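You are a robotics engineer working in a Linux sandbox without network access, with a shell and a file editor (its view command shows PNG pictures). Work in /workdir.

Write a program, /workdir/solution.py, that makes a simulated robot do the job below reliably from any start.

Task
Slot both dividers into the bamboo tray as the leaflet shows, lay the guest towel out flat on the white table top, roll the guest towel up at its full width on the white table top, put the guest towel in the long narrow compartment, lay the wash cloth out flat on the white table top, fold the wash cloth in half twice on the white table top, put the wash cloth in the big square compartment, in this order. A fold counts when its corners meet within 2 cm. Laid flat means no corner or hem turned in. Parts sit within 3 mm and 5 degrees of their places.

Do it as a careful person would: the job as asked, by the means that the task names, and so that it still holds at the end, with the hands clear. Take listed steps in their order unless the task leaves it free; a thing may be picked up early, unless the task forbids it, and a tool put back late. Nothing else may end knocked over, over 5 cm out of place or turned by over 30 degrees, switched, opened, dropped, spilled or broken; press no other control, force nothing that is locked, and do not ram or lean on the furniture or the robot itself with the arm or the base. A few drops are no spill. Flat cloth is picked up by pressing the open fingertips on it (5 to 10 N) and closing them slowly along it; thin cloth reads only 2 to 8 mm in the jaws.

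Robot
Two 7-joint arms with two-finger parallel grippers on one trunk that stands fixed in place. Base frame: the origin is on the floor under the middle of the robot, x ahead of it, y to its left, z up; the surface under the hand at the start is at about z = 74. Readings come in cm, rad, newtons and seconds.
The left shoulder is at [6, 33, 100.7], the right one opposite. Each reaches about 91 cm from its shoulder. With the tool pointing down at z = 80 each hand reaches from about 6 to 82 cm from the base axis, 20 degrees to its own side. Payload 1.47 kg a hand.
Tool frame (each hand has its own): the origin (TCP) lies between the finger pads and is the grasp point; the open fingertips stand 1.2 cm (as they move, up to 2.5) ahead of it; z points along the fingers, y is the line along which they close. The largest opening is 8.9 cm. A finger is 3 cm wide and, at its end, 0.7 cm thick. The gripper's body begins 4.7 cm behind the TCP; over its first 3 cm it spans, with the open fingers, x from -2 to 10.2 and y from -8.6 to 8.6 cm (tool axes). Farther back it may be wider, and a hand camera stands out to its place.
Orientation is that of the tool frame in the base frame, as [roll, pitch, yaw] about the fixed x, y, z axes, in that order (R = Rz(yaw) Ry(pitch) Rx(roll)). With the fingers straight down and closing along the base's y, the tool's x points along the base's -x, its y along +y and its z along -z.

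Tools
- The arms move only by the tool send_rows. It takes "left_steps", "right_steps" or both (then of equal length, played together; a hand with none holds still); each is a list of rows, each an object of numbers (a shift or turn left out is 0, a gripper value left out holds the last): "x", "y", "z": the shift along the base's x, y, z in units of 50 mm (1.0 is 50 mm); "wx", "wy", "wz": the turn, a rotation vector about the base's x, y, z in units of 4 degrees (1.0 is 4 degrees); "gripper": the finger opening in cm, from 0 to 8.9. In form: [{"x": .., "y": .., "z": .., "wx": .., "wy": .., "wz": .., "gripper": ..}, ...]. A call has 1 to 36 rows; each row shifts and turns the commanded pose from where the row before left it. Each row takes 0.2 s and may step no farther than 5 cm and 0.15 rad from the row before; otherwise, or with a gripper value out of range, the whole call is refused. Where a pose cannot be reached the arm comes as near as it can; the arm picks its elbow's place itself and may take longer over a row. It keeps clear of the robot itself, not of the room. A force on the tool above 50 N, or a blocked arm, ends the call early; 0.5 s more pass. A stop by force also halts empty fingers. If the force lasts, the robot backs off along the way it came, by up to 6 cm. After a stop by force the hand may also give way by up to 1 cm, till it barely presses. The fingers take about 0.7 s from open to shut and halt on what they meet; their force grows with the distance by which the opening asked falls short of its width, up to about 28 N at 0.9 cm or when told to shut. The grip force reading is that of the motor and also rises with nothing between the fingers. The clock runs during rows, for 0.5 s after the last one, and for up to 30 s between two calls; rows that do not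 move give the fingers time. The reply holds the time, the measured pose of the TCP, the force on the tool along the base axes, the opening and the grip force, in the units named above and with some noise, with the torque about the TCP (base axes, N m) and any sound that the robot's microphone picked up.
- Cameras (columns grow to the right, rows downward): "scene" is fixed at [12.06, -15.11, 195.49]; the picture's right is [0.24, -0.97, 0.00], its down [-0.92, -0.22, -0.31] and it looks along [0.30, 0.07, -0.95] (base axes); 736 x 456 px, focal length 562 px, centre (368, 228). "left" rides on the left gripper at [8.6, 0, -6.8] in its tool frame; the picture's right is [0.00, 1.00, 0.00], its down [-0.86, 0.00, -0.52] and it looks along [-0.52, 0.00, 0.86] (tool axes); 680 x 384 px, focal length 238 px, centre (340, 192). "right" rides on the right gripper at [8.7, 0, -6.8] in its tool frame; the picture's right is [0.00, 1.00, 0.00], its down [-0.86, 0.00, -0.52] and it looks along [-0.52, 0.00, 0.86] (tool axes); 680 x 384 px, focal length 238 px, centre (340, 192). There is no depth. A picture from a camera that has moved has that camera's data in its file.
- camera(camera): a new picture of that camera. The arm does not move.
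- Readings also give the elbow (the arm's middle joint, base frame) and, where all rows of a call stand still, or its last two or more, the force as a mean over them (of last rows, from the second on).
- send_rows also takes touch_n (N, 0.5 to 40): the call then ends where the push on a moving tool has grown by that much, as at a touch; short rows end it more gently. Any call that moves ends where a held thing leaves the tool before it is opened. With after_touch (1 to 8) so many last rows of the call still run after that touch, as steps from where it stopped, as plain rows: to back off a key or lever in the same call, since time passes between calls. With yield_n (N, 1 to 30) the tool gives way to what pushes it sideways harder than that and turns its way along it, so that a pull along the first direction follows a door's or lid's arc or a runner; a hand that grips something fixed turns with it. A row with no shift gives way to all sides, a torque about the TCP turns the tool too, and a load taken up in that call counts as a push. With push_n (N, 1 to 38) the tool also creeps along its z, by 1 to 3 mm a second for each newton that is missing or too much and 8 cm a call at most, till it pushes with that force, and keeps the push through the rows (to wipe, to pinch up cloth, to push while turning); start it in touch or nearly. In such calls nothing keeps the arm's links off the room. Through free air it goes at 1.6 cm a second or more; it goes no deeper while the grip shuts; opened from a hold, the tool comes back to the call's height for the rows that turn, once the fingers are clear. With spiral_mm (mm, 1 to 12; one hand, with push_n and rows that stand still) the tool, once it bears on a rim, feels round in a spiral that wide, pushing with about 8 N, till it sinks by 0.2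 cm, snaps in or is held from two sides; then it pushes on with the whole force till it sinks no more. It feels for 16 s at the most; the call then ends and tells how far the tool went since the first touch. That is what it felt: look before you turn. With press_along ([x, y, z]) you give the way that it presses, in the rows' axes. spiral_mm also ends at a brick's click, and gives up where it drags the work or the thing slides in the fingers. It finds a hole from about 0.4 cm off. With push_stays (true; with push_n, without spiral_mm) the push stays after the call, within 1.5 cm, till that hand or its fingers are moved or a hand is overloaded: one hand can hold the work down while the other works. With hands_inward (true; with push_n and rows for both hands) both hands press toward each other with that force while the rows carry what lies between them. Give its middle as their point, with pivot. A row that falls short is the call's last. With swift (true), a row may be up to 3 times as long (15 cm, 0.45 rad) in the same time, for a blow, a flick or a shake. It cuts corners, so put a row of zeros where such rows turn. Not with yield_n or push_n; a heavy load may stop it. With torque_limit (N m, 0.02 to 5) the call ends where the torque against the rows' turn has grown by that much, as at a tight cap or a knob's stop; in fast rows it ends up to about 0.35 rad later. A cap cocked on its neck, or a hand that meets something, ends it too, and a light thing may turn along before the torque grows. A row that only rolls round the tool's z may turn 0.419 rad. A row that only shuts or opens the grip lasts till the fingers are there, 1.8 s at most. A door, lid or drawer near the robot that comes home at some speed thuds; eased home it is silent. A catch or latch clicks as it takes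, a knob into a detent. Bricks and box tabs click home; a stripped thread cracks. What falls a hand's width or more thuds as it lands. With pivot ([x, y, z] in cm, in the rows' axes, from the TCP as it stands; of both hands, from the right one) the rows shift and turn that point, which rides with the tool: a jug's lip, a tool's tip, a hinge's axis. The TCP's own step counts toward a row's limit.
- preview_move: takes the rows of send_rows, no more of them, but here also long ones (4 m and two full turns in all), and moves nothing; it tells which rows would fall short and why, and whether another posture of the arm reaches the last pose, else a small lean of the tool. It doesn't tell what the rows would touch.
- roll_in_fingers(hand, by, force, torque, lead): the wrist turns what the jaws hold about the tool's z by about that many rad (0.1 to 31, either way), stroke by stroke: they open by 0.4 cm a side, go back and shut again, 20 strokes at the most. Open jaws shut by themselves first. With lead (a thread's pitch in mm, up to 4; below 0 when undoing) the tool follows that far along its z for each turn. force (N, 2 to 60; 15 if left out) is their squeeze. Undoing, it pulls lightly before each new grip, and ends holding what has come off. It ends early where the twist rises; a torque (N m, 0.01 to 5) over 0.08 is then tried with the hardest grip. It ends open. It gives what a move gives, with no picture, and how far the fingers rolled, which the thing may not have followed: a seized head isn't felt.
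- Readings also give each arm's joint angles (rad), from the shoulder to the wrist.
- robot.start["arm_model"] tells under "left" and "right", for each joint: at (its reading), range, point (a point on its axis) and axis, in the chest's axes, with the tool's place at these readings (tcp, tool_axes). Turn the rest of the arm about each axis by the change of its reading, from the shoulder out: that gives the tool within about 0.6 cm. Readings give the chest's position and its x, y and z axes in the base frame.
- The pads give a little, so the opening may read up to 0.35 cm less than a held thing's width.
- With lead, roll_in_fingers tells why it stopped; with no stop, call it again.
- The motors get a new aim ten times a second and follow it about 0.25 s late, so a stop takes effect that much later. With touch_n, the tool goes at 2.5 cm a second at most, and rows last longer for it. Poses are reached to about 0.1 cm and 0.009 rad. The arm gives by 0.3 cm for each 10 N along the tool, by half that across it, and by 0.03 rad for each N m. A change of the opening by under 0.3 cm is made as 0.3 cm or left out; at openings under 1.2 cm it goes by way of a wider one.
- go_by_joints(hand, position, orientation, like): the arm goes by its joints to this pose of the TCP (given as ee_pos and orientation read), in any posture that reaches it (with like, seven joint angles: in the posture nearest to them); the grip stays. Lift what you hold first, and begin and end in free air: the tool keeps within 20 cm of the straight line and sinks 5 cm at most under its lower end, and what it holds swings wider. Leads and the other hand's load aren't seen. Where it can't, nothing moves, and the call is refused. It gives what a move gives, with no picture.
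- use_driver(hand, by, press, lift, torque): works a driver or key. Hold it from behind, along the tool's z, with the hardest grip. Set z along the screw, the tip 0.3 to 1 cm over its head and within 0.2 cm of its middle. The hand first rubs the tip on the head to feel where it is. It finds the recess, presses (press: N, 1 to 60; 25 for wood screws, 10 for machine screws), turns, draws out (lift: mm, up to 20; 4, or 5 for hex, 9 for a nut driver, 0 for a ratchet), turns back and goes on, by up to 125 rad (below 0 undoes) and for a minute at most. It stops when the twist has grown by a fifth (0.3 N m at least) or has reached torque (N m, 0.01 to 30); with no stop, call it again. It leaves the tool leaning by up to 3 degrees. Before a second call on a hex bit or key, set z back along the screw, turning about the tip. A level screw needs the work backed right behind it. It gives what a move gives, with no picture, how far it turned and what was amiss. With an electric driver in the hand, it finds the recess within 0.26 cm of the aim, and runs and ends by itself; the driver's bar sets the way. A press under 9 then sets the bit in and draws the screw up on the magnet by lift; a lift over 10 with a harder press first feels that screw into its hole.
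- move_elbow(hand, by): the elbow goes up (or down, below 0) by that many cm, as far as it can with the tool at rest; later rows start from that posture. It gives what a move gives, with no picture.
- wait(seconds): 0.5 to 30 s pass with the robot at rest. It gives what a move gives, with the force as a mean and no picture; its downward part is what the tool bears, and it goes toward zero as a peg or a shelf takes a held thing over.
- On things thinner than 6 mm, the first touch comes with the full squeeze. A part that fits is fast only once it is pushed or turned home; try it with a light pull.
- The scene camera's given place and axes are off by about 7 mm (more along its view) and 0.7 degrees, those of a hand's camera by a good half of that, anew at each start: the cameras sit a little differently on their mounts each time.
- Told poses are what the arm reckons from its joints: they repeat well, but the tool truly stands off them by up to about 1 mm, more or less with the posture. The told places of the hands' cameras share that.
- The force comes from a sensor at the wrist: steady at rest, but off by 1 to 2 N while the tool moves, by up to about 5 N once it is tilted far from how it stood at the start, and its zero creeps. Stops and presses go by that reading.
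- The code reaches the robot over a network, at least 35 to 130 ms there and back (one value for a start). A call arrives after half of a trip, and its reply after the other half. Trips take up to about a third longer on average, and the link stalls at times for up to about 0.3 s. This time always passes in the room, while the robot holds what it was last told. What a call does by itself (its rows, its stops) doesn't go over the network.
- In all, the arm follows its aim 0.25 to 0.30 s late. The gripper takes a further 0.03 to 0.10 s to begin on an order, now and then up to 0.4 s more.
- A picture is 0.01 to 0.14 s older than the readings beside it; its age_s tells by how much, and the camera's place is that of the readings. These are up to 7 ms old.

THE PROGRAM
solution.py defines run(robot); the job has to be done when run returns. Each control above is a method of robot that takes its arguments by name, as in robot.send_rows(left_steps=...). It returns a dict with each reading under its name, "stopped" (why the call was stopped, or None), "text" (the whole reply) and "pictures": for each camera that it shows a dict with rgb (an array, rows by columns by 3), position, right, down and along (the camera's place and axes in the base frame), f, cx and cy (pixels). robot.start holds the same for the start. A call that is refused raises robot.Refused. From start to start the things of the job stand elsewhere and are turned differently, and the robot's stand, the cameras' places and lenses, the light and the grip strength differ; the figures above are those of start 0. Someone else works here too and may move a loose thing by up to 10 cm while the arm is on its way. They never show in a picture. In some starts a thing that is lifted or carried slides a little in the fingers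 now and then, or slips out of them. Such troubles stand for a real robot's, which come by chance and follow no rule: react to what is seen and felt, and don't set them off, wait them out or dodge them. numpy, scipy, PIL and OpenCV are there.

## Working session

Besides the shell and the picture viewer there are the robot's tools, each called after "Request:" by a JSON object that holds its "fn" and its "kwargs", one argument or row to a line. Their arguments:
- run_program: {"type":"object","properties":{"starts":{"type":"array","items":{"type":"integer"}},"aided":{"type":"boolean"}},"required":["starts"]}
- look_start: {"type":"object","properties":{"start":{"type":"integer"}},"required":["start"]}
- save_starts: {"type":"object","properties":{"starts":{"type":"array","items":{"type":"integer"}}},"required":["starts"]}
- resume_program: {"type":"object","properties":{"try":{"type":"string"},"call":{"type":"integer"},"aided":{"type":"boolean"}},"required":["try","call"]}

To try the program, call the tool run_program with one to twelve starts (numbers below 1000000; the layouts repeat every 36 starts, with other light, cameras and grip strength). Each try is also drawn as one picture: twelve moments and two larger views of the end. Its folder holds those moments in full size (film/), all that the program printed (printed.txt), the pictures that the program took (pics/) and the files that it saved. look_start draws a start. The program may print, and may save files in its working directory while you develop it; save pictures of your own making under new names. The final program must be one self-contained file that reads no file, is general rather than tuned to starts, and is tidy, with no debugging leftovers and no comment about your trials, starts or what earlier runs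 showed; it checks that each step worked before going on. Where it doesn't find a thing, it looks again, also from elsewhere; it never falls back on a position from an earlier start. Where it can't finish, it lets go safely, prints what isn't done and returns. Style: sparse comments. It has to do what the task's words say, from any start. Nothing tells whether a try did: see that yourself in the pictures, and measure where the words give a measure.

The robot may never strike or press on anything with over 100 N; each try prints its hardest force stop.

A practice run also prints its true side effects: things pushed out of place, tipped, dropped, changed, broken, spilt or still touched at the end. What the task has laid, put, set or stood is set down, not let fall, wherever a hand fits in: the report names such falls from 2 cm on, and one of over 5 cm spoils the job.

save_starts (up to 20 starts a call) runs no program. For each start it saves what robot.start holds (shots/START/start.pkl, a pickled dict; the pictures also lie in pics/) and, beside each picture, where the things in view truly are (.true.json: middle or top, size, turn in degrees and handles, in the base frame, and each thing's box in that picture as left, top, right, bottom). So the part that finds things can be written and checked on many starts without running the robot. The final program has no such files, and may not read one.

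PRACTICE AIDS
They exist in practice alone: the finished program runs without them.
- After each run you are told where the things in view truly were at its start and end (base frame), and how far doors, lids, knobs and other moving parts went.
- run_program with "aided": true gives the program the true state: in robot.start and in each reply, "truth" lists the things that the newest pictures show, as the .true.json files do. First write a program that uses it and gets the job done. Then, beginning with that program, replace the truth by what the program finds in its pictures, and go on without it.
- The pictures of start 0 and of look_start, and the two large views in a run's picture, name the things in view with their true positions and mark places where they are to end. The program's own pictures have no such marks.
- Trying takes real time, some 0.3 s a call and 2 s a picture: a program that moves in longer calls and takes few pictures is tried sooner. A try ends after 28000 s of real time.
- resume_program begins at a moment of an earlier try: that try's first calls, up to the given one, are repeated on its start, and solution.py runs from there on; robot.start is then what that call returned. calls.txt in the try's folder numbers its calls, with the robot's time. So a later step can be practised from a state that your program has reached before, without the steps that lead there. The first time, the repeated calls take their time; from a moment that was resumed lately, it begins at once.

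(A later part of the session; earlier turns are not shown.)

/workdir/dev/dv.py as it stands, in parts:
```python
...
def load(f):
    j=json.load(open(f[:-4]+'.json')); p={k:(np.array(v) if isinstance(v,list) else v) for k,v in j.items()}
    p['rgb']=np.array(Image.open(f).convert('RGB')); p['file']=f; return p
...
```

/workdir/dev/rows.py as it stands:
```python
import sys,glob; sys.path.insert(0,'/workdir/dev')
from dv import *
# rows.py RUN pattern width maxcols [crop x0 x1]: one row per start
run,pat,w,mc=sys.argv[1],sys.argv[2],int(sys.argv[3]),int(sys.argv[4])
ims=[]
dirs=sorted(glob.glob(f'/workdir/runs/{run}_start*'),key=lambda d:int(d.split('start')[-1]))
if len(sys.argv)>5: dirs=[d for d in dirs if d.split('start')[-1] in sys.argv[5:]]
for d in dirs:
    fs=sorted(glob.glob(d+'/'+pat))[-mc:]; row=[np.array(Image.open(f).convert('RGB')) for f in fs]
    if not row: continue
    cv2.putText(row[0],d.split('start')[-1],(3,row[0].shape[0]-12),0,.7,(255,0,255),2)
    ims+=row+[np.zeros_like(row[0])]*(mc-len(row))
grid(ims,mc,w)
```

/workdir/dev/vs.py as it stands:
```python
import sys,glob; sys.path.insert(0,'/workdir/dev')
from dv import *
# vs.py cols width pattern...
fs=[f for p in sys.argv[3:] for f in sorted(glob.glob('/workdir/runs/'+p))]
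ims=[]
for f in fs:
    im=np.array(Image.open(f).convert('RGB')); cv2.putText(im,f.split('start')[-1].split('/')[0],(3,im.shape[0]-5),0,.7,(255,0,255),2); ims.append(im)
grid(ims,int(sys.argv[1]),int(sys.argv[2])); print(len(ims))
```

```bash
cd /workdir && cat src/bench.py; cat dev/x_fold.py dev/drv_full.py dev/clothlog.py; cat solution.py
```

```text
from sight import *

# ---------------------------------------------------------------- looking and travelling

EYE = vec(8.65, 0, -6.8)
GAZE = 0.54  # the lean at which a hand's camera looks straight down
REST = {"left": vec(28, 60, 106), "right": vec(28, -62, 106)}


def eye_pose(eye, yaw, tilt=0.0, grip=OPEN):
    """The pose that has the camera at `eye`, looking down and `tilt` toward `yaw`."""
    lean = heading(yaw) * (GAZE + tilt)
    return pose(eye - down(yaw, lean) @ EYE, yaw, lean, grip)


def frame(P):
    return P[:3], down(P[3], P[4:6])


def backed(P, by, grip=None):
    return moved(P, *(frame(P)[1][:, 2] * -by), grip=grip)


class Bench(Rig):
    """The arms with their cameras, and what is known of the table."""

    def __init__(self, robot):
        super().__init__(robot)
        self.white, self.mount = {}, {h: np.zeros(6) for h in HANDS}
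        self.tray = self.near = self.left = self.front = self.lane = None

    def laden(self, hand):
        return self.width(hand) > 0.12 and self.grip[hand] < max(2.9, self.width(hand) - 0.12)

    def slack(self, hand, P):
        return self.arms[hand].slack(*frame(P))

    def wrist(self, hand, P):
        return P[:3] - frame(P)[1][:, 2] * self.arms[hand].along

    def twist(self, hand, P):
        return abs(P[3] - self.bearing(hand, P))

    def yaw(self, hand, p, a, period=2 * math.pi):
        """The heading `a`, give or take whole periods, that turns the wrist least."""
        middle = self.bearing(hand, p)
        return middle + wrap(a - middle, period)

    def clearance(self, places, yaws):
        """The gap between two upright hands at these places, and between their wrists and forearms."""
        grippers, arms = [], []
        for hand, xy, yaw in zip(HANDS, places, yaws):
            ahead, back = heading(yaw), unit(self.arms[hand].shoulder[:2] - xy)
            grippers.append([xy + ahead * x + perp(ahead) * y for x, y in ((0, -5.5), (0, 0), (0, 5.5), (8, -2.5), (8, 2.5))])
            arms.append([xy + back * x for x in (0, 7.6, 15, 22)])
        return min(distance.cdist(*grippers).min() - 7.0, distance.cdist(*arms).min() - 12.5)

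    def within_reach(self, hand, P, margin=1.5):
        P = P.copy()
        while self.slack(hand, P) < margin:
            P[:2] += unit(self.arms[hand].shoulder[:2] - P[:2]) * 0.5
        while self.wrist(hand, P)[0] < 15 and norm(self.wrist(hand, P) - self.arms[hand].shoulder) < 26:
            P[0] += 0.5
        return P

    def settle(self, paths):
        for _ in range(2):
            if any(norm(self.pose(h)[:3] - P[:3]) + 16 * norm(self.pose(h)[3:6] - P[3:6]) > 0.06
                   for h, P in paths.items()):
                self.go(paths, 8)

    def travel(self, goals, height=90, speed=24):
        """Up to `height` if lower, across, and down to the goals."""
        paths = {}
        for hand, goal in goals.items():
            here = self.pose(hand)
            paths[hand] = [self.within_reach(hand, moved(P, dz=max(height - P[2], 0)), 0.3) for P in (here, goal)] + [goal]
        self.go(paths, speed)

    def unwind(self, hand, P):
        """Go to the high pose P by the joints if the elbow has wandered from above the arm's line."""
        q = self.now[hand + "_joint angles"]
        side = -1 if hand == "left" else 1
        bearing = angle(P[:2] - self.arms[hand].shoulder[:2])
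        if abs(q[2]) < 0.8 and abs(q[0] - side * bearing) < 1.1 and abs(q[4]) < 1.5:
            return
        here = self.pose(hand)
        self.go({hand: self.within_reach(hand, moved(here, dz=max(103 - here[2], 0)))})
        try:
            self.take(self.robot.go_by_joints(
                hand=hand, position=P[:3].tolist(), orientation=Rotation.from_matrix(frame(P)[1]).as_euler("xyz").tolist(),
                like=[side * bearing, 0.0, 0.0, 1.8, 0.0, 1.5, float(side * (bearing - P[3]))]))
        except self.robot.Refused:
            pass

    def rest_pose(self, hand):
        return pose(REST[hand], self.bearing(hand, REST[hand]))

    def rest(self, *hands):
        goals = {h: self.rest_pose(h) for h in hands if norm(self.pose(h)[:3] - REST[h]) > 1}
        if goals:
            self.travel(goals, 96)

    def letting_go(self, hand, opening):
        """The way to open the jaws and draw them back."""
        P = self.pose(hand)
        clear = backed(P, 7, opening)
        clear[4] = min(clear[4], max(clear[0] - 45, 0) / 30)
        return [moved(P, grip=g) for g in (max(opening / 2, P[6]), opening, opening)] + [self.within_reach(hand, clear, 0.3)]

    def withdraw(self, hand, opening):
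        """Let go and go to rest, with the elbow raised if the arm is in its own way."""
        for _ in range(3):
            try:
                if self.pose(hand)[2] < 96 or self.laden(hand):
                    self.go({hand: self.letting_go(hand, min(opening, OPEN))}, 12)
                return self.rest(hand)
            except Slipped:
                pass
            except Blocked:
                self.take(self.robot.move_elbow(hand=hand, by=10))
        raise Failed(f"the {hand} arm is stuck")

    def put_down(self, hand):
        """Set down whatever the hand still holds where it is, and take the hand clear."""
        try:
            if self.laden(hand):
                self.move({hand: moved(self.pose(hand), dz=TABLE + 2 - self.pose(hand)[2])}, touch_n=4)
        except Slipped:
            pass
        self.withdraw(hand, self.width(hand) + 2.5)

    def finish(self):
        for hand in HANDS:
            try:
                self.put_down(hand)
            except (Failed, self.robot.Refused):
                print(f"The {hand} hand could not be taken clear.")

    def see(self, hand):
        pic = self.picture(hand)
        if hand not in self.white:
            self.white[hand] = white_of(pic)
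        return View(pic, self.white[hand], self.mount[hand])

    def look(self, hand, P, height=92):
        P = moved(P, grip=self.grip[hand]) if self.laden(hand) else P
        self.travel({hand: self.within_reach(hand, P)}, height)
        self.send({hand: [{}]})
        return self.see(hand)

    def look_down(self, hand, xy, height=34, yaw=None):
        """A view from nearly straight above `xy`, clear of the fingers."""
        yaw = self.bearing(hand, xy) if yaw is None else yaw
        return self.look(hand, eye_pose(at(xy - heading(yaw) * 0.2 * height, TABLE + height), yaw))

    def aimed(self, hand, xy, yaw, height=46):
        """A pose whose camera has all round `xy` in sight, from as nearly above it as the arm reaches."""
        eye = at(xy - heading(yaw) * 6, TABLE + height)
        while True:
            P = eye_pose(eye, yaw, math.atan2((xy - eye[:2]) @ heading(yaw) - 8, height))
            if self.slack(hand, P) > 1.5:
                return self.within_reach(hand, P)
            eye[:2] += unit(self.arms[hand].shoulder[:2] - eye[:2])

    def overviews(self, hand):
        """Wide views of the table, one after another, for as long as they are wanted."""
        side = 1 if hand == "left" else -1
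        for x, y, tilt in ((42, 30, 0.2), (34, 45, 0.2), (55, 10, 0.2), (40, 20, -0.1)):
            P = eye_pose(vec(x, side * y, 125), 0, tilt)
            self.unwind(hand, P)
            yield self.look(hand, P, 104)

    def survey(self):
        self.travel({h: eye_pose(vec(42, y, 125), 0, 0.2) for h, y in zip(HANDS, (30, -30))}, 108)
        for view in self.overviews("left"):
            self.near, self.left = table_edges(view)
            if self.near and self.left:
                break
        else:
            raise Failed("the table's edges were not found")
        self.find_tray()
        self.rest("left")
        self.calibrate()

    def find_tray(self):
        for view in self.overviews("right"):
            self.tray = find_tray(view)
            if self.tray:
                return view
        raise Failed("the tray was not found")

    def calibrate(self):
        """Find how each camera sits on its hand, and the tray's exact place, from views all round the tray."""
        for _ in range(3):
            middle, bearing = self.tray.p[:2], self.bearing("right", self.tray.p)
            views = [self.look("right", pose(at(middle + heading(bearing + a) * 5.5, z), bearing + a))
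                     for a, z in ((-2.1, 106), (-0.3, 93), (2.1, 104))]
            views.append(self.look_down("right", middle, 42))
            tray, share, mount = fit(self.tray, views, WOOD, SLIDING, (16, 8, 4, 2, 2), np.zeros(6))
            tray = right_way_tray(tray, views)
            if tray and share > 0.75:
                self.tray, self.mount["right"] = tray, mount
                return
            self.find_tray()
        raise Failed("the tray could not be measured")

    def track_tray(self, view):
        """Bring the tray's place up to date. False if the view does not show it clearly."""
        tray, share, _ = fit(self.tray, [view], WOOD, SLIDING + vec(0, 0, 0.1, 0.003, 0.003, 0), (10, 5, 2))
        if share > 0.84:
            self.tray = Box.standing(TRAY, tray.p, tray.yaw)
        return share > 0.84

    def refind_tray(self):
        """Look for the tray afresh, wherever it has been moved to."""
        old, view = self.tray, self.look_down("right", self.tray.p[:2], 48)
        self.tray = find_tray(view)
        if not self.tray:
            view = self.find_tray()
        self.tray = self.tray if abs(wrap(self.tray.yaw - old.yaw)) < math.pi / 2 else self.tray.reversed()
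        self.track_tray(view)

    def find_lane(self):
        """The free strip of the table that both hands reach best: its near end and its right side."""
        self.rest("right")
        self.front, self.lane = max(self.near + 3.5, 37), -13.0
        self.widen_lane(next(self.overviews("left")), 0)

    def widen_lane(self, view, least):
        """Keep the lane clear of the rack and the tray, if they stand in it by more than `least`."""
        kinds = view.kinds(WHOLE.points(TABLE + 1))
        cloth = ndimage.binary_dilation(WHOLE.opened(kinds >= GREEN, 1.5), WHOLE.disc(4))
        x, y = WHOLE.xy[..., 0], WHOLE.xy[..., 1]
        wood = np.isin(kinds, WOOD) & ~cloth & (x > self.near) & (x < self.front + 48) & (y < self.left - 40)
        wood = np.any(WHOLE.pieces(wood, 4) + [wood & False], 0)
        lane = np.max((y + np.where(x < self.front + 20, 6.0, 3.5))[wood], initial=self.lane)
        if lane > self.lane + least:
            self.lane = lane
from clothlog import *
CLOSE[0]=False
K=[0]
def shot(c,tag,hands):
    b=c.b; b.send({h:[{}] for h in hands})
    for h in hands[:1]:
        im=b.picture(h)['rgb'][60:330,190:490].copy(); K[0]+=1
        cv2.putText(im,f'{K[0]} {tag} {b.width(h):.2f}',(4,16),0,.55,(0,0,255),2); Image.fromarray(im).save(f'h{K[0]:02d}.png')
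def spy():
    _st=Cloth.stroke
    def stroke(c,track,spots,st,*a,**k):
        _st(c,track,spots,st,*a,**k)
        if c.kind==YELLOW and SPY[0] and len(spots)==1: shot(c,f'z{st[-1][1]:.1f}',list(spots))
    Cloth.stroke=stroke
SPY=[False]
def errors(c,order,tag):
    t=T(c)
    if not t: return log('ERR unseen')
    k=np.array(t['own_corners']); nl,nr,fl,fr=k[order]
    if tag==1: log('ERR1',(nl-fl),(nr-fr))
    else: log('ERR2','nl',nl-fr,'nr',nr-fr,'fl',fl-fr,'max',round(distance.pdist(k[:,:2]).max(),1))
def order_of(c):
    k=np.array(T(c)['own_corners']); i=np.argsort(k[:,0]); n=sorted(i[:2],key=lambda j:-k[j,1]); f=sorted(i[2:],key=lambda j:-k[j,1]); return n+f
def one(c,sh,second=True):
    b=c.b; o=order_of(c); track=sh.track(AHEAD)
    draw=max(track.length-track.s_at(max(b.near+17.5,51)),.5)
    c.fold(sh,track,{"left":10.5,"right":-10.5},1,draw)
    c.folded(AHEAD,13.7,27.6,.7); errors(c,o,1); sh=Shape.of(c.view,c.kind,TABLE+.7)
    if second:
        b.rest('right'); c.fold(sh,sh.track(-LEFTWARD),{"left":c.SIDE},2)
        c.folded(LEFTWARD,14,13.9,1.3); errors(c,o,2); sh=Shape.of(c.view,c.kind,TABLE+1.3)
    return sh
def peel(c,xy,yaw,grip,push,z=12):
    b=c.b; p=Pinch(xy,perp(heading(yaw))); h='left'; b.rest('right')
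    b.travel({h:c.pinch_pose(h,p,yaw,5,grip)},90); b.move({h:c.pinch_pose(h,p,yaw,-.5,grip)},touch_n=min(push,3)*.7)
    b.send({h:[{"gripper":grip}]*2+[{"gripper":float(g)} for g in np.linspace(grip,0,7)[1:]]+[{}]},push_n=push)
    w=b.width(h); b.go({h:c.reaching(h,at(xy,TABLE+4),yaw)},8); shot(c,f'peel g{grip} p{push}',[h]); log('PEEL',grip,push,w,b.width(h))
    b.go({h:c.reaching(h,at(xy,TABLE+26),yaw)},14); c.set_down()
def wood(b):
    Slotter(b, LONG, "long divider").run(); Slotter(b, SHORT, "short divider").run()
def experiment(robot,variant,with_wood=False,stow_at=0):
    b=Bench(robot); t=Towel(b); c=WashCloth(b)
    for k,v in variant.items(): setattr(c,k,v)
    log('VARIANT',variant); spy()
    b.survey()
    if with_wood: wood(b)
    b.find_lane(); t.park()
    for n in range(5):
        sh=c.flatten(t,n>0); SPY[0]=n==0; o=order_of(c)
        try:
            sh=one(c,sh); SPY[0]=False
            if b.now['t']>stow_at: log('stowed',c.stow(sh)); errors(c,o,2)
        except (Slipped,Blocked) as e: log('EXC',str(e)[:60]); c.set_down()
import sys; sys.path[:0]=['/workdir/dev']
from clothlog import *
import main
for n in ('locate','pick_standing','pick_lying','slot','seated','drag','run'): trace(Slotter,n)
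for n in ('survey','finish'): trace(Bench,n)
def run(robot):
    main.run(robot); log('END')
from hooks import *
from wash import *
import cloth, os
from PIL import Image
START=int(os.getcwd().split('start')[-1]) if 'start' in os.getcwd() else 0
def T(c): return truth().get(c.name)
N=[0]
def label(c,xy):
    t=c.true
    if not t: return '?'
    d=[norm(vec(*k[:2])-xy) for k in t['own_corners']]; i=int(np.argmin(d))
    return f'{i}@{d[i]:.1f}' if d[i]<4 else '-'
def draw(c,shape,extra=None):
    m=shape.middle; g=Grid(m-27,m+27,0.18)
    im=sample(c.view.pic['rgb'],project(c.view.pic,g.points(LYING))); im=np.clip(im*(200/np.percentile(im,85)),0,255).astype(np.uint8)[::-1,::-1].copy()
    def uv(p): q=g.cell(p[:2]); return (int(im.shape[1]-q[0]),int(im.shape[0]-q[1]))
    for k in shape.corners: cv2.circle(im,uv(k.xy),int(2+5*k.quality),(0,0,255),1)
    if c.true:
        for i,k in enumerate(c.true['own_corners']): cv2.putText(im,str(i),uv(vec(*k)),0,.5,(255,0,0),1); cv2.circle(im,uv(vec(*k)),2,(255,0,0),-1)
    for h,p in (extra or {}).items(): cv2.line(im,uv(p.xy-p.across*3),uv(p.xy+p.across*3),(255,0,255) if h=='left' else (0,255,255),2)
    cv2.putText(im,f'{N[0]} c{c.at_call} a{shape.area/c.size[0]/c.size[1]:.2f} o{c.true and c.true.get("lies_open")}',(3,14),0,.5,(0,0,0),2)
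    Image.fromarray(im).save(f'v{N[0]:02d}{c.name[0]}.png')
_look=Cloth.look
def look(c,*a,**k):
    s=_look(c,*a,**k); c.true=T(c); c.shape=s; N[0]+=1; c.at_call=CALLS[0]; draw(c,s)
    pickle.dump(dict(pic=c.view.pic,true=c.true,white=c.b.white,kind=c.kind,front=c.b.front,lane=c.b.lane,mount=c.b.mount,near=c.b.near,left=c.b.left,tray=c.b.tray),open(f'v{N[0]:02d}.pkl','wb'))
    t=s.track(AHEAD)
    log('look',N[0],c.name[0],f'a{s.area/c.size.prod():.2f}',c.true and c.true.get('lies_open'),f'o{t.origin.round(1)} {math.degrees(angle(t.u)):.0f}d {t.length:.1f}x{t.breadth:.1f} gap{max(s.gaps(t)):.1f}',c.true and c.true.get('top_z')); return s
Cloth.look=look
_pinch=Cloth.pinch
def pinch(c,p,y,*a,**k):
    draw(c,c.shape,p); r=_pinch(c,p,y,*a,**k); log('pinch',[(label(c,p[h].corner.xy) if p[h].corner else h[0],c.b.width(h),round(norm(c.b.pose(h)[4:6]),2)) for h in p]); return r
Cloth.pinch=pinch
W=lambda c,*a:(fmt(a),[c.b.width(h) for h in HANDS])
trace(Cloth,'pull_taut',W); trace(Cloth,'lay',W); trace(Bench,'find_lane',lambda b:fmt((b.near,b.left,b.front,b.lane)))
_holding=Cloth.holding
def holding(c,*h): r=_holding(c,*h); c.widths=[c.b.width(k) for k in h]; return r
Cloth.holding=holding
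M=[0]
def profile(c,track,tag='',s=3.0):
    """side view of the roll's left end"""
    b=c.b; end=track.point(s,track.breadth/2); yaw=angle(track.v)
    b.rest('right')
    b.travel({'left':pose(at(end+track.v*5,85),yaw,-track.v*.3)},92); b.go({'left':pose(at(end+track.v*4.7,80.5),yaw,-track.v*.45)})
    pic=b.picture('left'); M[0]+=1; k=16
    S,Z=np.meshgrid(np.arange(-9,15,1/k),np.arange(82,73,-1/k)); P=np.dstack([end[0]+S*track.u[0],end[1]+S*track.u[1],Z])
    im=sample(pic['rgb'],project(pic,P)); im=np.clip(im*(215/np.percentile(im,90)),0,255).astype(np.uint8)
    for x in range(0,24): cv2.line(im,(x*k,9*k-(10 if x%5==1 else 4)),(x*k,9*k),(255,0,0),1)
    cv2.putText(im,f'{M[0]} {tag}',(5,16),0,.5,(0,0,255),2); Image.fromarray(im).save(f'p{M[0]:02d}.png')
    b.go({'left':pose(at(end+track.v*5,88),yaw,-track.v*.3)})
def prepared(robot,lane=None):
    resume(robot); b=Bench(robot); RIG[0]=b
    from dv import truth0
    t=truth0(START); tb=t['white table top']['top']; b.near,b.left=tb[0]-35.2,tb[1]+70.3
    b.tray=Box.standing(TRAY,t['bamboo tray']['centre'],math.radians(t['bamboo tray']['yaw']))
    for h in HANDS:
        if b.now[h+'_grasp_force']>8: b.grip[h]=0.0
    if lane is not None: b.front,b.lane=max(b.near+3.5,37),lane
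    return b
def calibrated(b,run):
    import glob
    for f in sorted(glob.glob(f'/workdir/runs/{run}/v*.pkl')):
        d=pickle.load(open(f,'rb'))
        if np.abs(d['pic']['right']-pickle.load(open(f,'rb'))['pic']['right']).max()==0 and 'mount' in d: b.mount,b.white,b.front,b.lane,b.near,b.left,b.tray=d['mount'],d['white'],d['front'],d['lane'],d['near'],d['left'],d['tray']; return

def meet(c):
    if not T(c): return log("corners unseen")
    k=np.array(T(c)['own_corners']); d=[round(norm((k[i]-k[j])[:2]),1) for i in range(4) for j in range(i)]
    log('corners',k.tolist(),sorted(d),T(c)['top_z'])
def snap(b,hand='right'):
    M[0]+=1; Image.fromarray(b.picture(hand)['rgb']).save(f'p{M[0]:02d}.png')
trace(WashCloth,'fold',lambda c,*a:c.widths)
CLOSE=[True]
def close(c,s):
    if not CLOSE[0]: return
    b=c.b; v=b.look_down('left',s.middle+vec(-4,0),26,0.0); M[0]+=1
    pickle.dump(dict(pic=v.pic,true=T(c),white=b.white['left']),open(f'c{M[0]:02d}.pkl','wb')); Image.fromarray(v.pic['rgb']).save(f'c{M[0]:02d}.png')
_fo=WashCloth.folded
def folded(c,about,l,bb,h):
    r=_fo(c,about,l,bb,h); s=Shape.of(c.view,c.kind,TABLE+h); t=s.track(about)
    log('folded',r is not None,f'{t.length:.1f}x{t.breadth:.1f} gap{max(s.gaps(t)):.1f}',[round(float(np.ptp(s.ends(t,k*t.breadth))),1) for k in (-.33,0,.33)]); c.true and meet(c); close(c,s); return r
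WashCloth.folded=folded
_in=Cloth.in_tray
def in_tray(c,*a):
    r=_in(c,*a); log('in_tray',c.name,r,T(c) and T(c)['top_z']); Image.fromarray(c.view.pic['rgb']).save(f't{CALLS[0]:03d}.png'); pickle.dump(dict(pic=c.view.pic,true=T(c),white=c.b.white['right'],tray=c.b.tray),open(f't{CALLS[0]:03d}.pkl','wb'))
    if c.kind==YELLOW and T(c): meet(c)
    return r
Cloth.in_tray=in_tray
for n in ('flatten','set_down','retrieve','park','slide'): trace(Cloth,n)
trace(Cloth,'shake_out',lambda c,s,l:f'layered={l} {c.widths}')
for k in (Towel,WashCloth): trace(k,'stow'); trace(k,'shape_up')
trace(Towel,'wrap_tail',lambda c,*a:c.widths); trace(Towel,'flip',lambda c,*a:c.widths)
trace(Bench,'refind_tray')
_ch=Cloth.check_hold
def check_hold(c,*h):
    if not c.holding(*h): log('LOST',c.name,h,c.widths)
    _ch(c,*h)
Cloth.check_hold=check_hold
trace(Towel,'tuck_tail')
PROFILE=[True]
_pr=Towel.progress
def progress(c,lo,hi):
    try: s,t=_pr(c,lo,hi)
    except Slipped: log('BADROLL',lo,round(hi,1)); t=c.shape.track(AHEAD); PROFILE[0] and profile(c,t,'BAD',t.length/2); raise
    if PROFILE[0] and t.length<24: profile(c,t,f'{t.length:.1f} c{CALLS[0]}',3)
    return s,t
Towel.progress=progress
CAP=[1500]
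_l2=Cloth.look
def look2(c):
    if c.b.now['t']>CAP[0]: raise Failed('time cap')
    return _l2(c)
Cloth.look=look2
import sys; sys.path[:0]=['/workdir/dev']
import clothlog
from clothlog import START,CAP,log,Failed
CAP[0]=700
V={28:(dict(SIDE=3.0),False,480),9:(dict(SIDE=4.2),False,480),19:(dict(SIDE=3.0,BITE=4.2),False,480),7:(dict(SIDE=4.2,LEAN=-.15),False,480),
   13:(dict(SIDE=3.0),True,0),16:(dict(SIDE=4.2),True,0)}
def run(robot):
    try:
        if START in V:
            import x_fold; x_fold.experiment(robot,*V[START])
        else:
            import x_roll; x_roll.experiment(robot)
    except Failed as e: log('FAILED',e)
```

```bash
cd /workdir && python3 dev/rows.py 059 'h*.png' 175 9 && python3 -c "
from PIL import Image; print(Image.open('dev/a.png').size)"; ls runs/059_start9 | head -50; cat dev/x_roll.py; cat dev/hooks.py
```

```text
(1575, 942)
calls.txt
film
film.png
h01.png
h02.png
h03.png
h04.png
log.txt
pics
printed.txt
solution.py
t237.pkl
t237.png
v01.pkl
v01g.png
v02.pkl
v02g.png
v03.pkl
v03w.png
v04.pkl
v04w.png
v05.pkl
v05w.png
v06.pkl
v06w.png
v07.pkl
v07w.png
v08.pkl
v08w.png
v09.pkl
v09w.png
v10.pkl
v10w.png
v11.pkl
v11w.png
v12.pkl
v12w.png
v13.pkl
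v13w.png
v14.pkl
v14w.png
v15.pkl
v15w.png
v16.pkl
v16w.png
v17.pkl
v17w.png
v18.pkl
v18w.png
v19.pkl
from clothlog import *
from x_fold import wood
def experiment(robot):
    b=Bench(robot); c=Towel(b); w=WashCloth(b)
    b.survey(); wood(b); b.find_lane(); w.park()
    for n in range(3):
        sh=c.flatten(w,n>0)
        try:
            sh=c.shape_up(sh)
            if sh and c.stow(sh): return
        except (Slipped,Blocked) as e: log('EXC',str(e)[:60]); c.set_down()
import sys; sys.path[:0]=['/workdir/src','/workdir/dev']
import numpy as np, math, pickle, time, functools, traceback
import core
from core import *
np.set_printoptions(precision=2,suppress=True,linewidth=200)
LOG=open('log.txt','a',buffering=1)
RIG=[None]
def log(*a):
    t=RIG[0].now.get('t',0) if RIG[0] else 0
    print(f'[{CALLS[0]} {t:.0f}s]',*a,file=LOG)
CALLS=[0]
def truth(rig=None): return {t['name']:t for t in (rig or RIG[0]).now.get('truth',[])}
_take=Rig.take
def take(self,r):
    RIG[0]=self; CALLS[0]+=1
    r=_take(self,r)
    for k in r:
        if 'sound' in k or 'heard' in k: log('SOUND',k,r[k])
    return r
Rig.take=take
_send=Rig.send
def send(self,rows,**o):
    try: r=_send(self,rows,**o)
    except Slipped as e: log('SLIPPED',str(e)[:50],*[(self.pose(h)[:3],self.width(h)) for h in rows]); raise
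    if r and not ("touch_n" in o and "as much as was asked" in r): log("STOP",o,r[:110],*[(self.pose(h)[:3],self.force(h)) for h in rows])
    return r
Rig.send=send
def fmt(v):
    if hasattr(v,'yaw') and hasattr(v,'size'): return f'Box({v.p},{math.degrees(v.yaw):.1f})'
    if isinstance(v,(float,np.floating)): return f'{v:.2f}'
    if isinstance(v,(tuple,list)): return '('+', '.join(fmt(x) for x in v[:8])+')'
    s=str(v); return type(v).__name__ if ' object at ' in s or len(s)>150 else s
def trace(owner,name,after=None):
    f=getattr(owner,name)
    @functools.wraps(f)
    def g(*a,**k):
        r=f(*a,**k); log(name,'->',fmt(r),after(*a,**k) if after else ''); return r
    setattr(owner,name,g)
def resume(robot):
    if 'arm_model' not in robot.start or 'left_ee_pos' not in robot.start:
        s=robot.wait(seconds=0.5); s['arm_model']=pickle.load(open('/workdir/shots/0/start.pkl','rb'))['arm_model']; robot.start=s
```

View /workdir/dev/a.png

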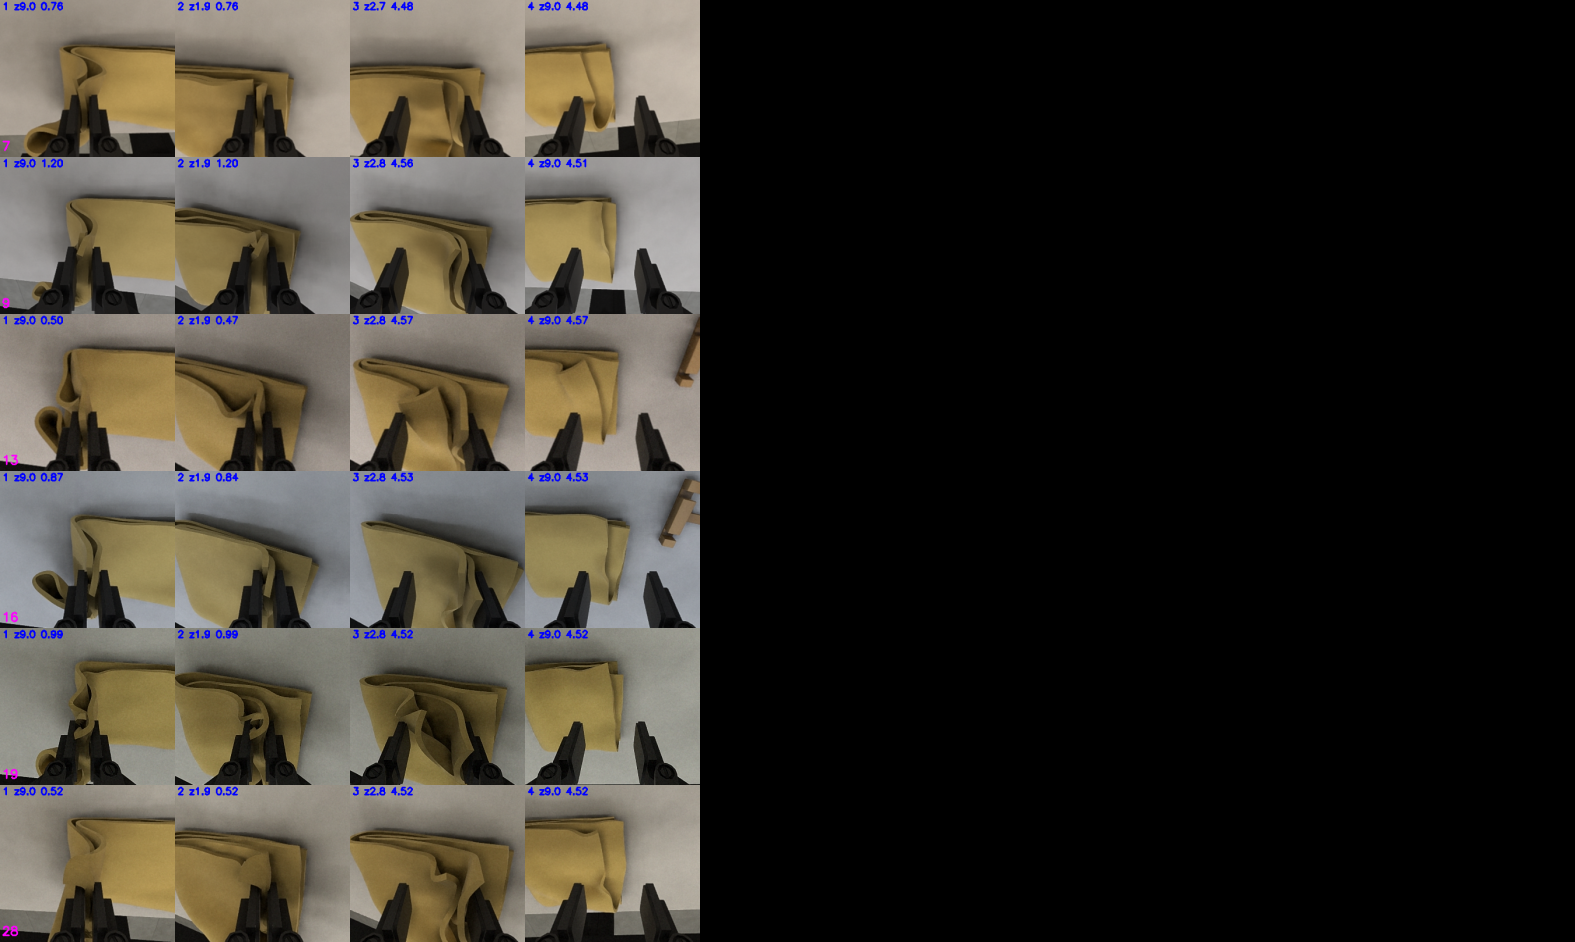

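```bash
cd /workdir && cat dev/ed.py dev/build.py; grep -n "TRAY\b.*=\|FLOOR.*=\|CROSS.*=" src/*.py | head; python3 - <<'E'
import pickle
d=pickle.load(open('runs/059_start9/v08.pkl','rb')); print(d['true'])
E
grep -h "" runs/059_start19/log.txt | sed -n '/\[15[0-9] /,/\[173 /p' | cut -c1-260; nproc
```

```text
def sub(f,a,b,n=1):
    f='/workdir/'+f; s=open(f).read(); assert s.count(a)>=1,(f,a); open(f,'w').write(s.replace(a,b) if n==0 else s.replace(a,b,n))
def between(f,a,b,new):
    f='/workdir/'+f; s=open(f).read(); i=s.index(a); j=s.index(b,i) if b else len(s); open(f,'w').write(s[:i]+new+s[j:])
import re,sys
out=[]
for n in ('core','sight','bench','wood','cloth','towel','wash','main'):
    s=open(f'/workdir/src/{n}.py').read()
    s=re.sub(r'^from \w+ import \*\n+','',s,flags=re.M)
    out.append(s.strip('\n'))
head='"""Slots the dividers into the bamboo tray, rolls the guest towel, folds the wash cloth and stows both."""\n'
open(sys.argv[1] if len(sys.argv)>1 else '/workdir/solution.py','w').write(head+'\n\n\n'.join(out)+'\n')
src/sight.py:6:TRAY = vec(30.8, 34.2, 4.5)
src/sight.py:10:CROSS = vec(-5.0, 3.8)  # where the dividers meet, in the tray's frame
src/towel.py:130:            return self.reaching("right", at(goal + u * s, FLOOR + z), turned, grip=grip, way=perp(u))
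src/wood.py:5:FLOOR = TABLE + WALL
src/wood.py:269:        b.move({"right": stage(FLOOR - 1, 0)}, 3, touch_n=12)
src/wood.py:290:        P = pose(at(goal.p, FLOOR + self.size[2] + tip_reach(0)), b.pose("right")[3], grip=0)
[151 350s] pinch [('0@0.1', 0.43, 0.01), ('3@0.0', 0.73, 0.01)]
[154 356s] pull_taut -> 23.48 ('(29.60)', [0.43, 0.63])
[156 359s] pull_taut -> 23.81 ('(41.03)', [0.43, 0.63])
[158 367s] lay -> None ('(23.81, False)', [0.43, 0.63])
[163 375s] look 11 w a1.00 1.0 o[40.2 11. ] 3d 27.7x27.5 gap0.7 75.1
[163 375s] flatten -> Shape 
[167 388s] STOP {'push_n': 6} stopped in row 4 (left hand): the force on the tool passed its limit at 50 N (the readings are from after the  (array([41.38, 21.43, 76.58]), array([-0.7,  1.1,  3.2])) (array([41.99,  0.64, 76.59]), array([-0.6, -0.8,  2.8]))
[167 388s] pinch [('l', 4.52, 0.08), ('r', 3.83, 0.09)]
[173 401s] fold -> None [0.63, 0.53]
2Traceback (most recent call last):
  File "<stdin>", line 2, in <module>
ModuleNotFoundError: No module named 'sight'
```

```bash
cd /workdir && python3 dev/rows.py 059 'p*.png' 220 7 && cp dev/a.png dev/b.png && python3 dev/vs.py 3 500 'runs/059_start*/t*.png'; ls runs/059_start*/t*.png
```

```text
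runs/059_start11/t289.png
runs/059_start13/t245.png
runs/059_start16/t225.png
runs/059_start16/t312.png
runs/059_start19/t274.png
runs/059_start28/t236.png
runs/059_start30/t280.png
runs/059_start5/t283.png
runs/059_start7/t301.png
runs/059_start9/t237.pngTraceback (most recent call last):
  File "/workdir/dev/vs.py", line 8, in <module>
    grid(ims,int(sys.argv[1]),int(sys.argv[2])); print(len(ims))
    ~~~~^^^^^^^^^^^^^^^^^^^^^^^^^^^^^^^^^^^^^^^
  File "/workdir/dev/dv.py", line 158, in grid
    h=max(i.shape[0] for i in ims); out=[]
ValueError: max() iterable argument is empty
```

```bash
cd /workdir && cat dev/vs.py; python3 dev/vs.py 3 500 '059_start*/t*.png'; cd dev; python3 - <<'E'
import sys; sys.path[:0]=['/workdir/src']
import pickle
d=pickle.load(open('../runs/059_start9/v08.pkl','rb')); print(d['true'])
E
grep -n "50 N\|force stop\|hardest" ../runs/059_start19/*.txt | cut -c1-300 | head
```

```text
import sys,glob; sys.path.insert(0,'/workdir/dev')
from dv import *
# vs.py cols width pattern...
fs=[f for p in sys.argv[3:] for f in sorted(glob.glob('/workdir/runs/'+p))]
ims=[]
for f in fs:
    im=np.array(Image.open(f).convert('RGB')); cv2.putText(im,f.split('start')[-1].split('/')[0],(3,im.shape[0]-5),0,.7,(255,0,255),2); ims.append(im)
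grid(ims,int(sys.argv[1]),int(sys.argv[2])); print(len(ims))
10
{'name': 'wash cloth', 'centre': [51.2, 6.0, 75.2], 'corners': [[57.6, -0.6, 75.6], [57.1, 13.3, 75.2], [43.6, 12.3, 75.0], [44.4, -1.0, 74.4]], 'top_z': 77.3, 'own_corners': [[58.0, 0.0, 74.3], [58.0, 1.0, 76.5], [57.6, -0.6, 75.6], [58.1, 0.4, 74.8]], 'lies_open': 0.26}
../runs/059_start19/log.txt:45:[167 388s] STOP {'push_n': 6} stopped in row 4 (left hand): the force on the tool passed its limit at 50 N (the readings are from after the  (array([41.38, 21.43, 76.58]), array([-0.7,  1.1,  3.2])) (array([41.99,  0.64, 76.59]), array([-0.6, -0.8,  2.8]))
```

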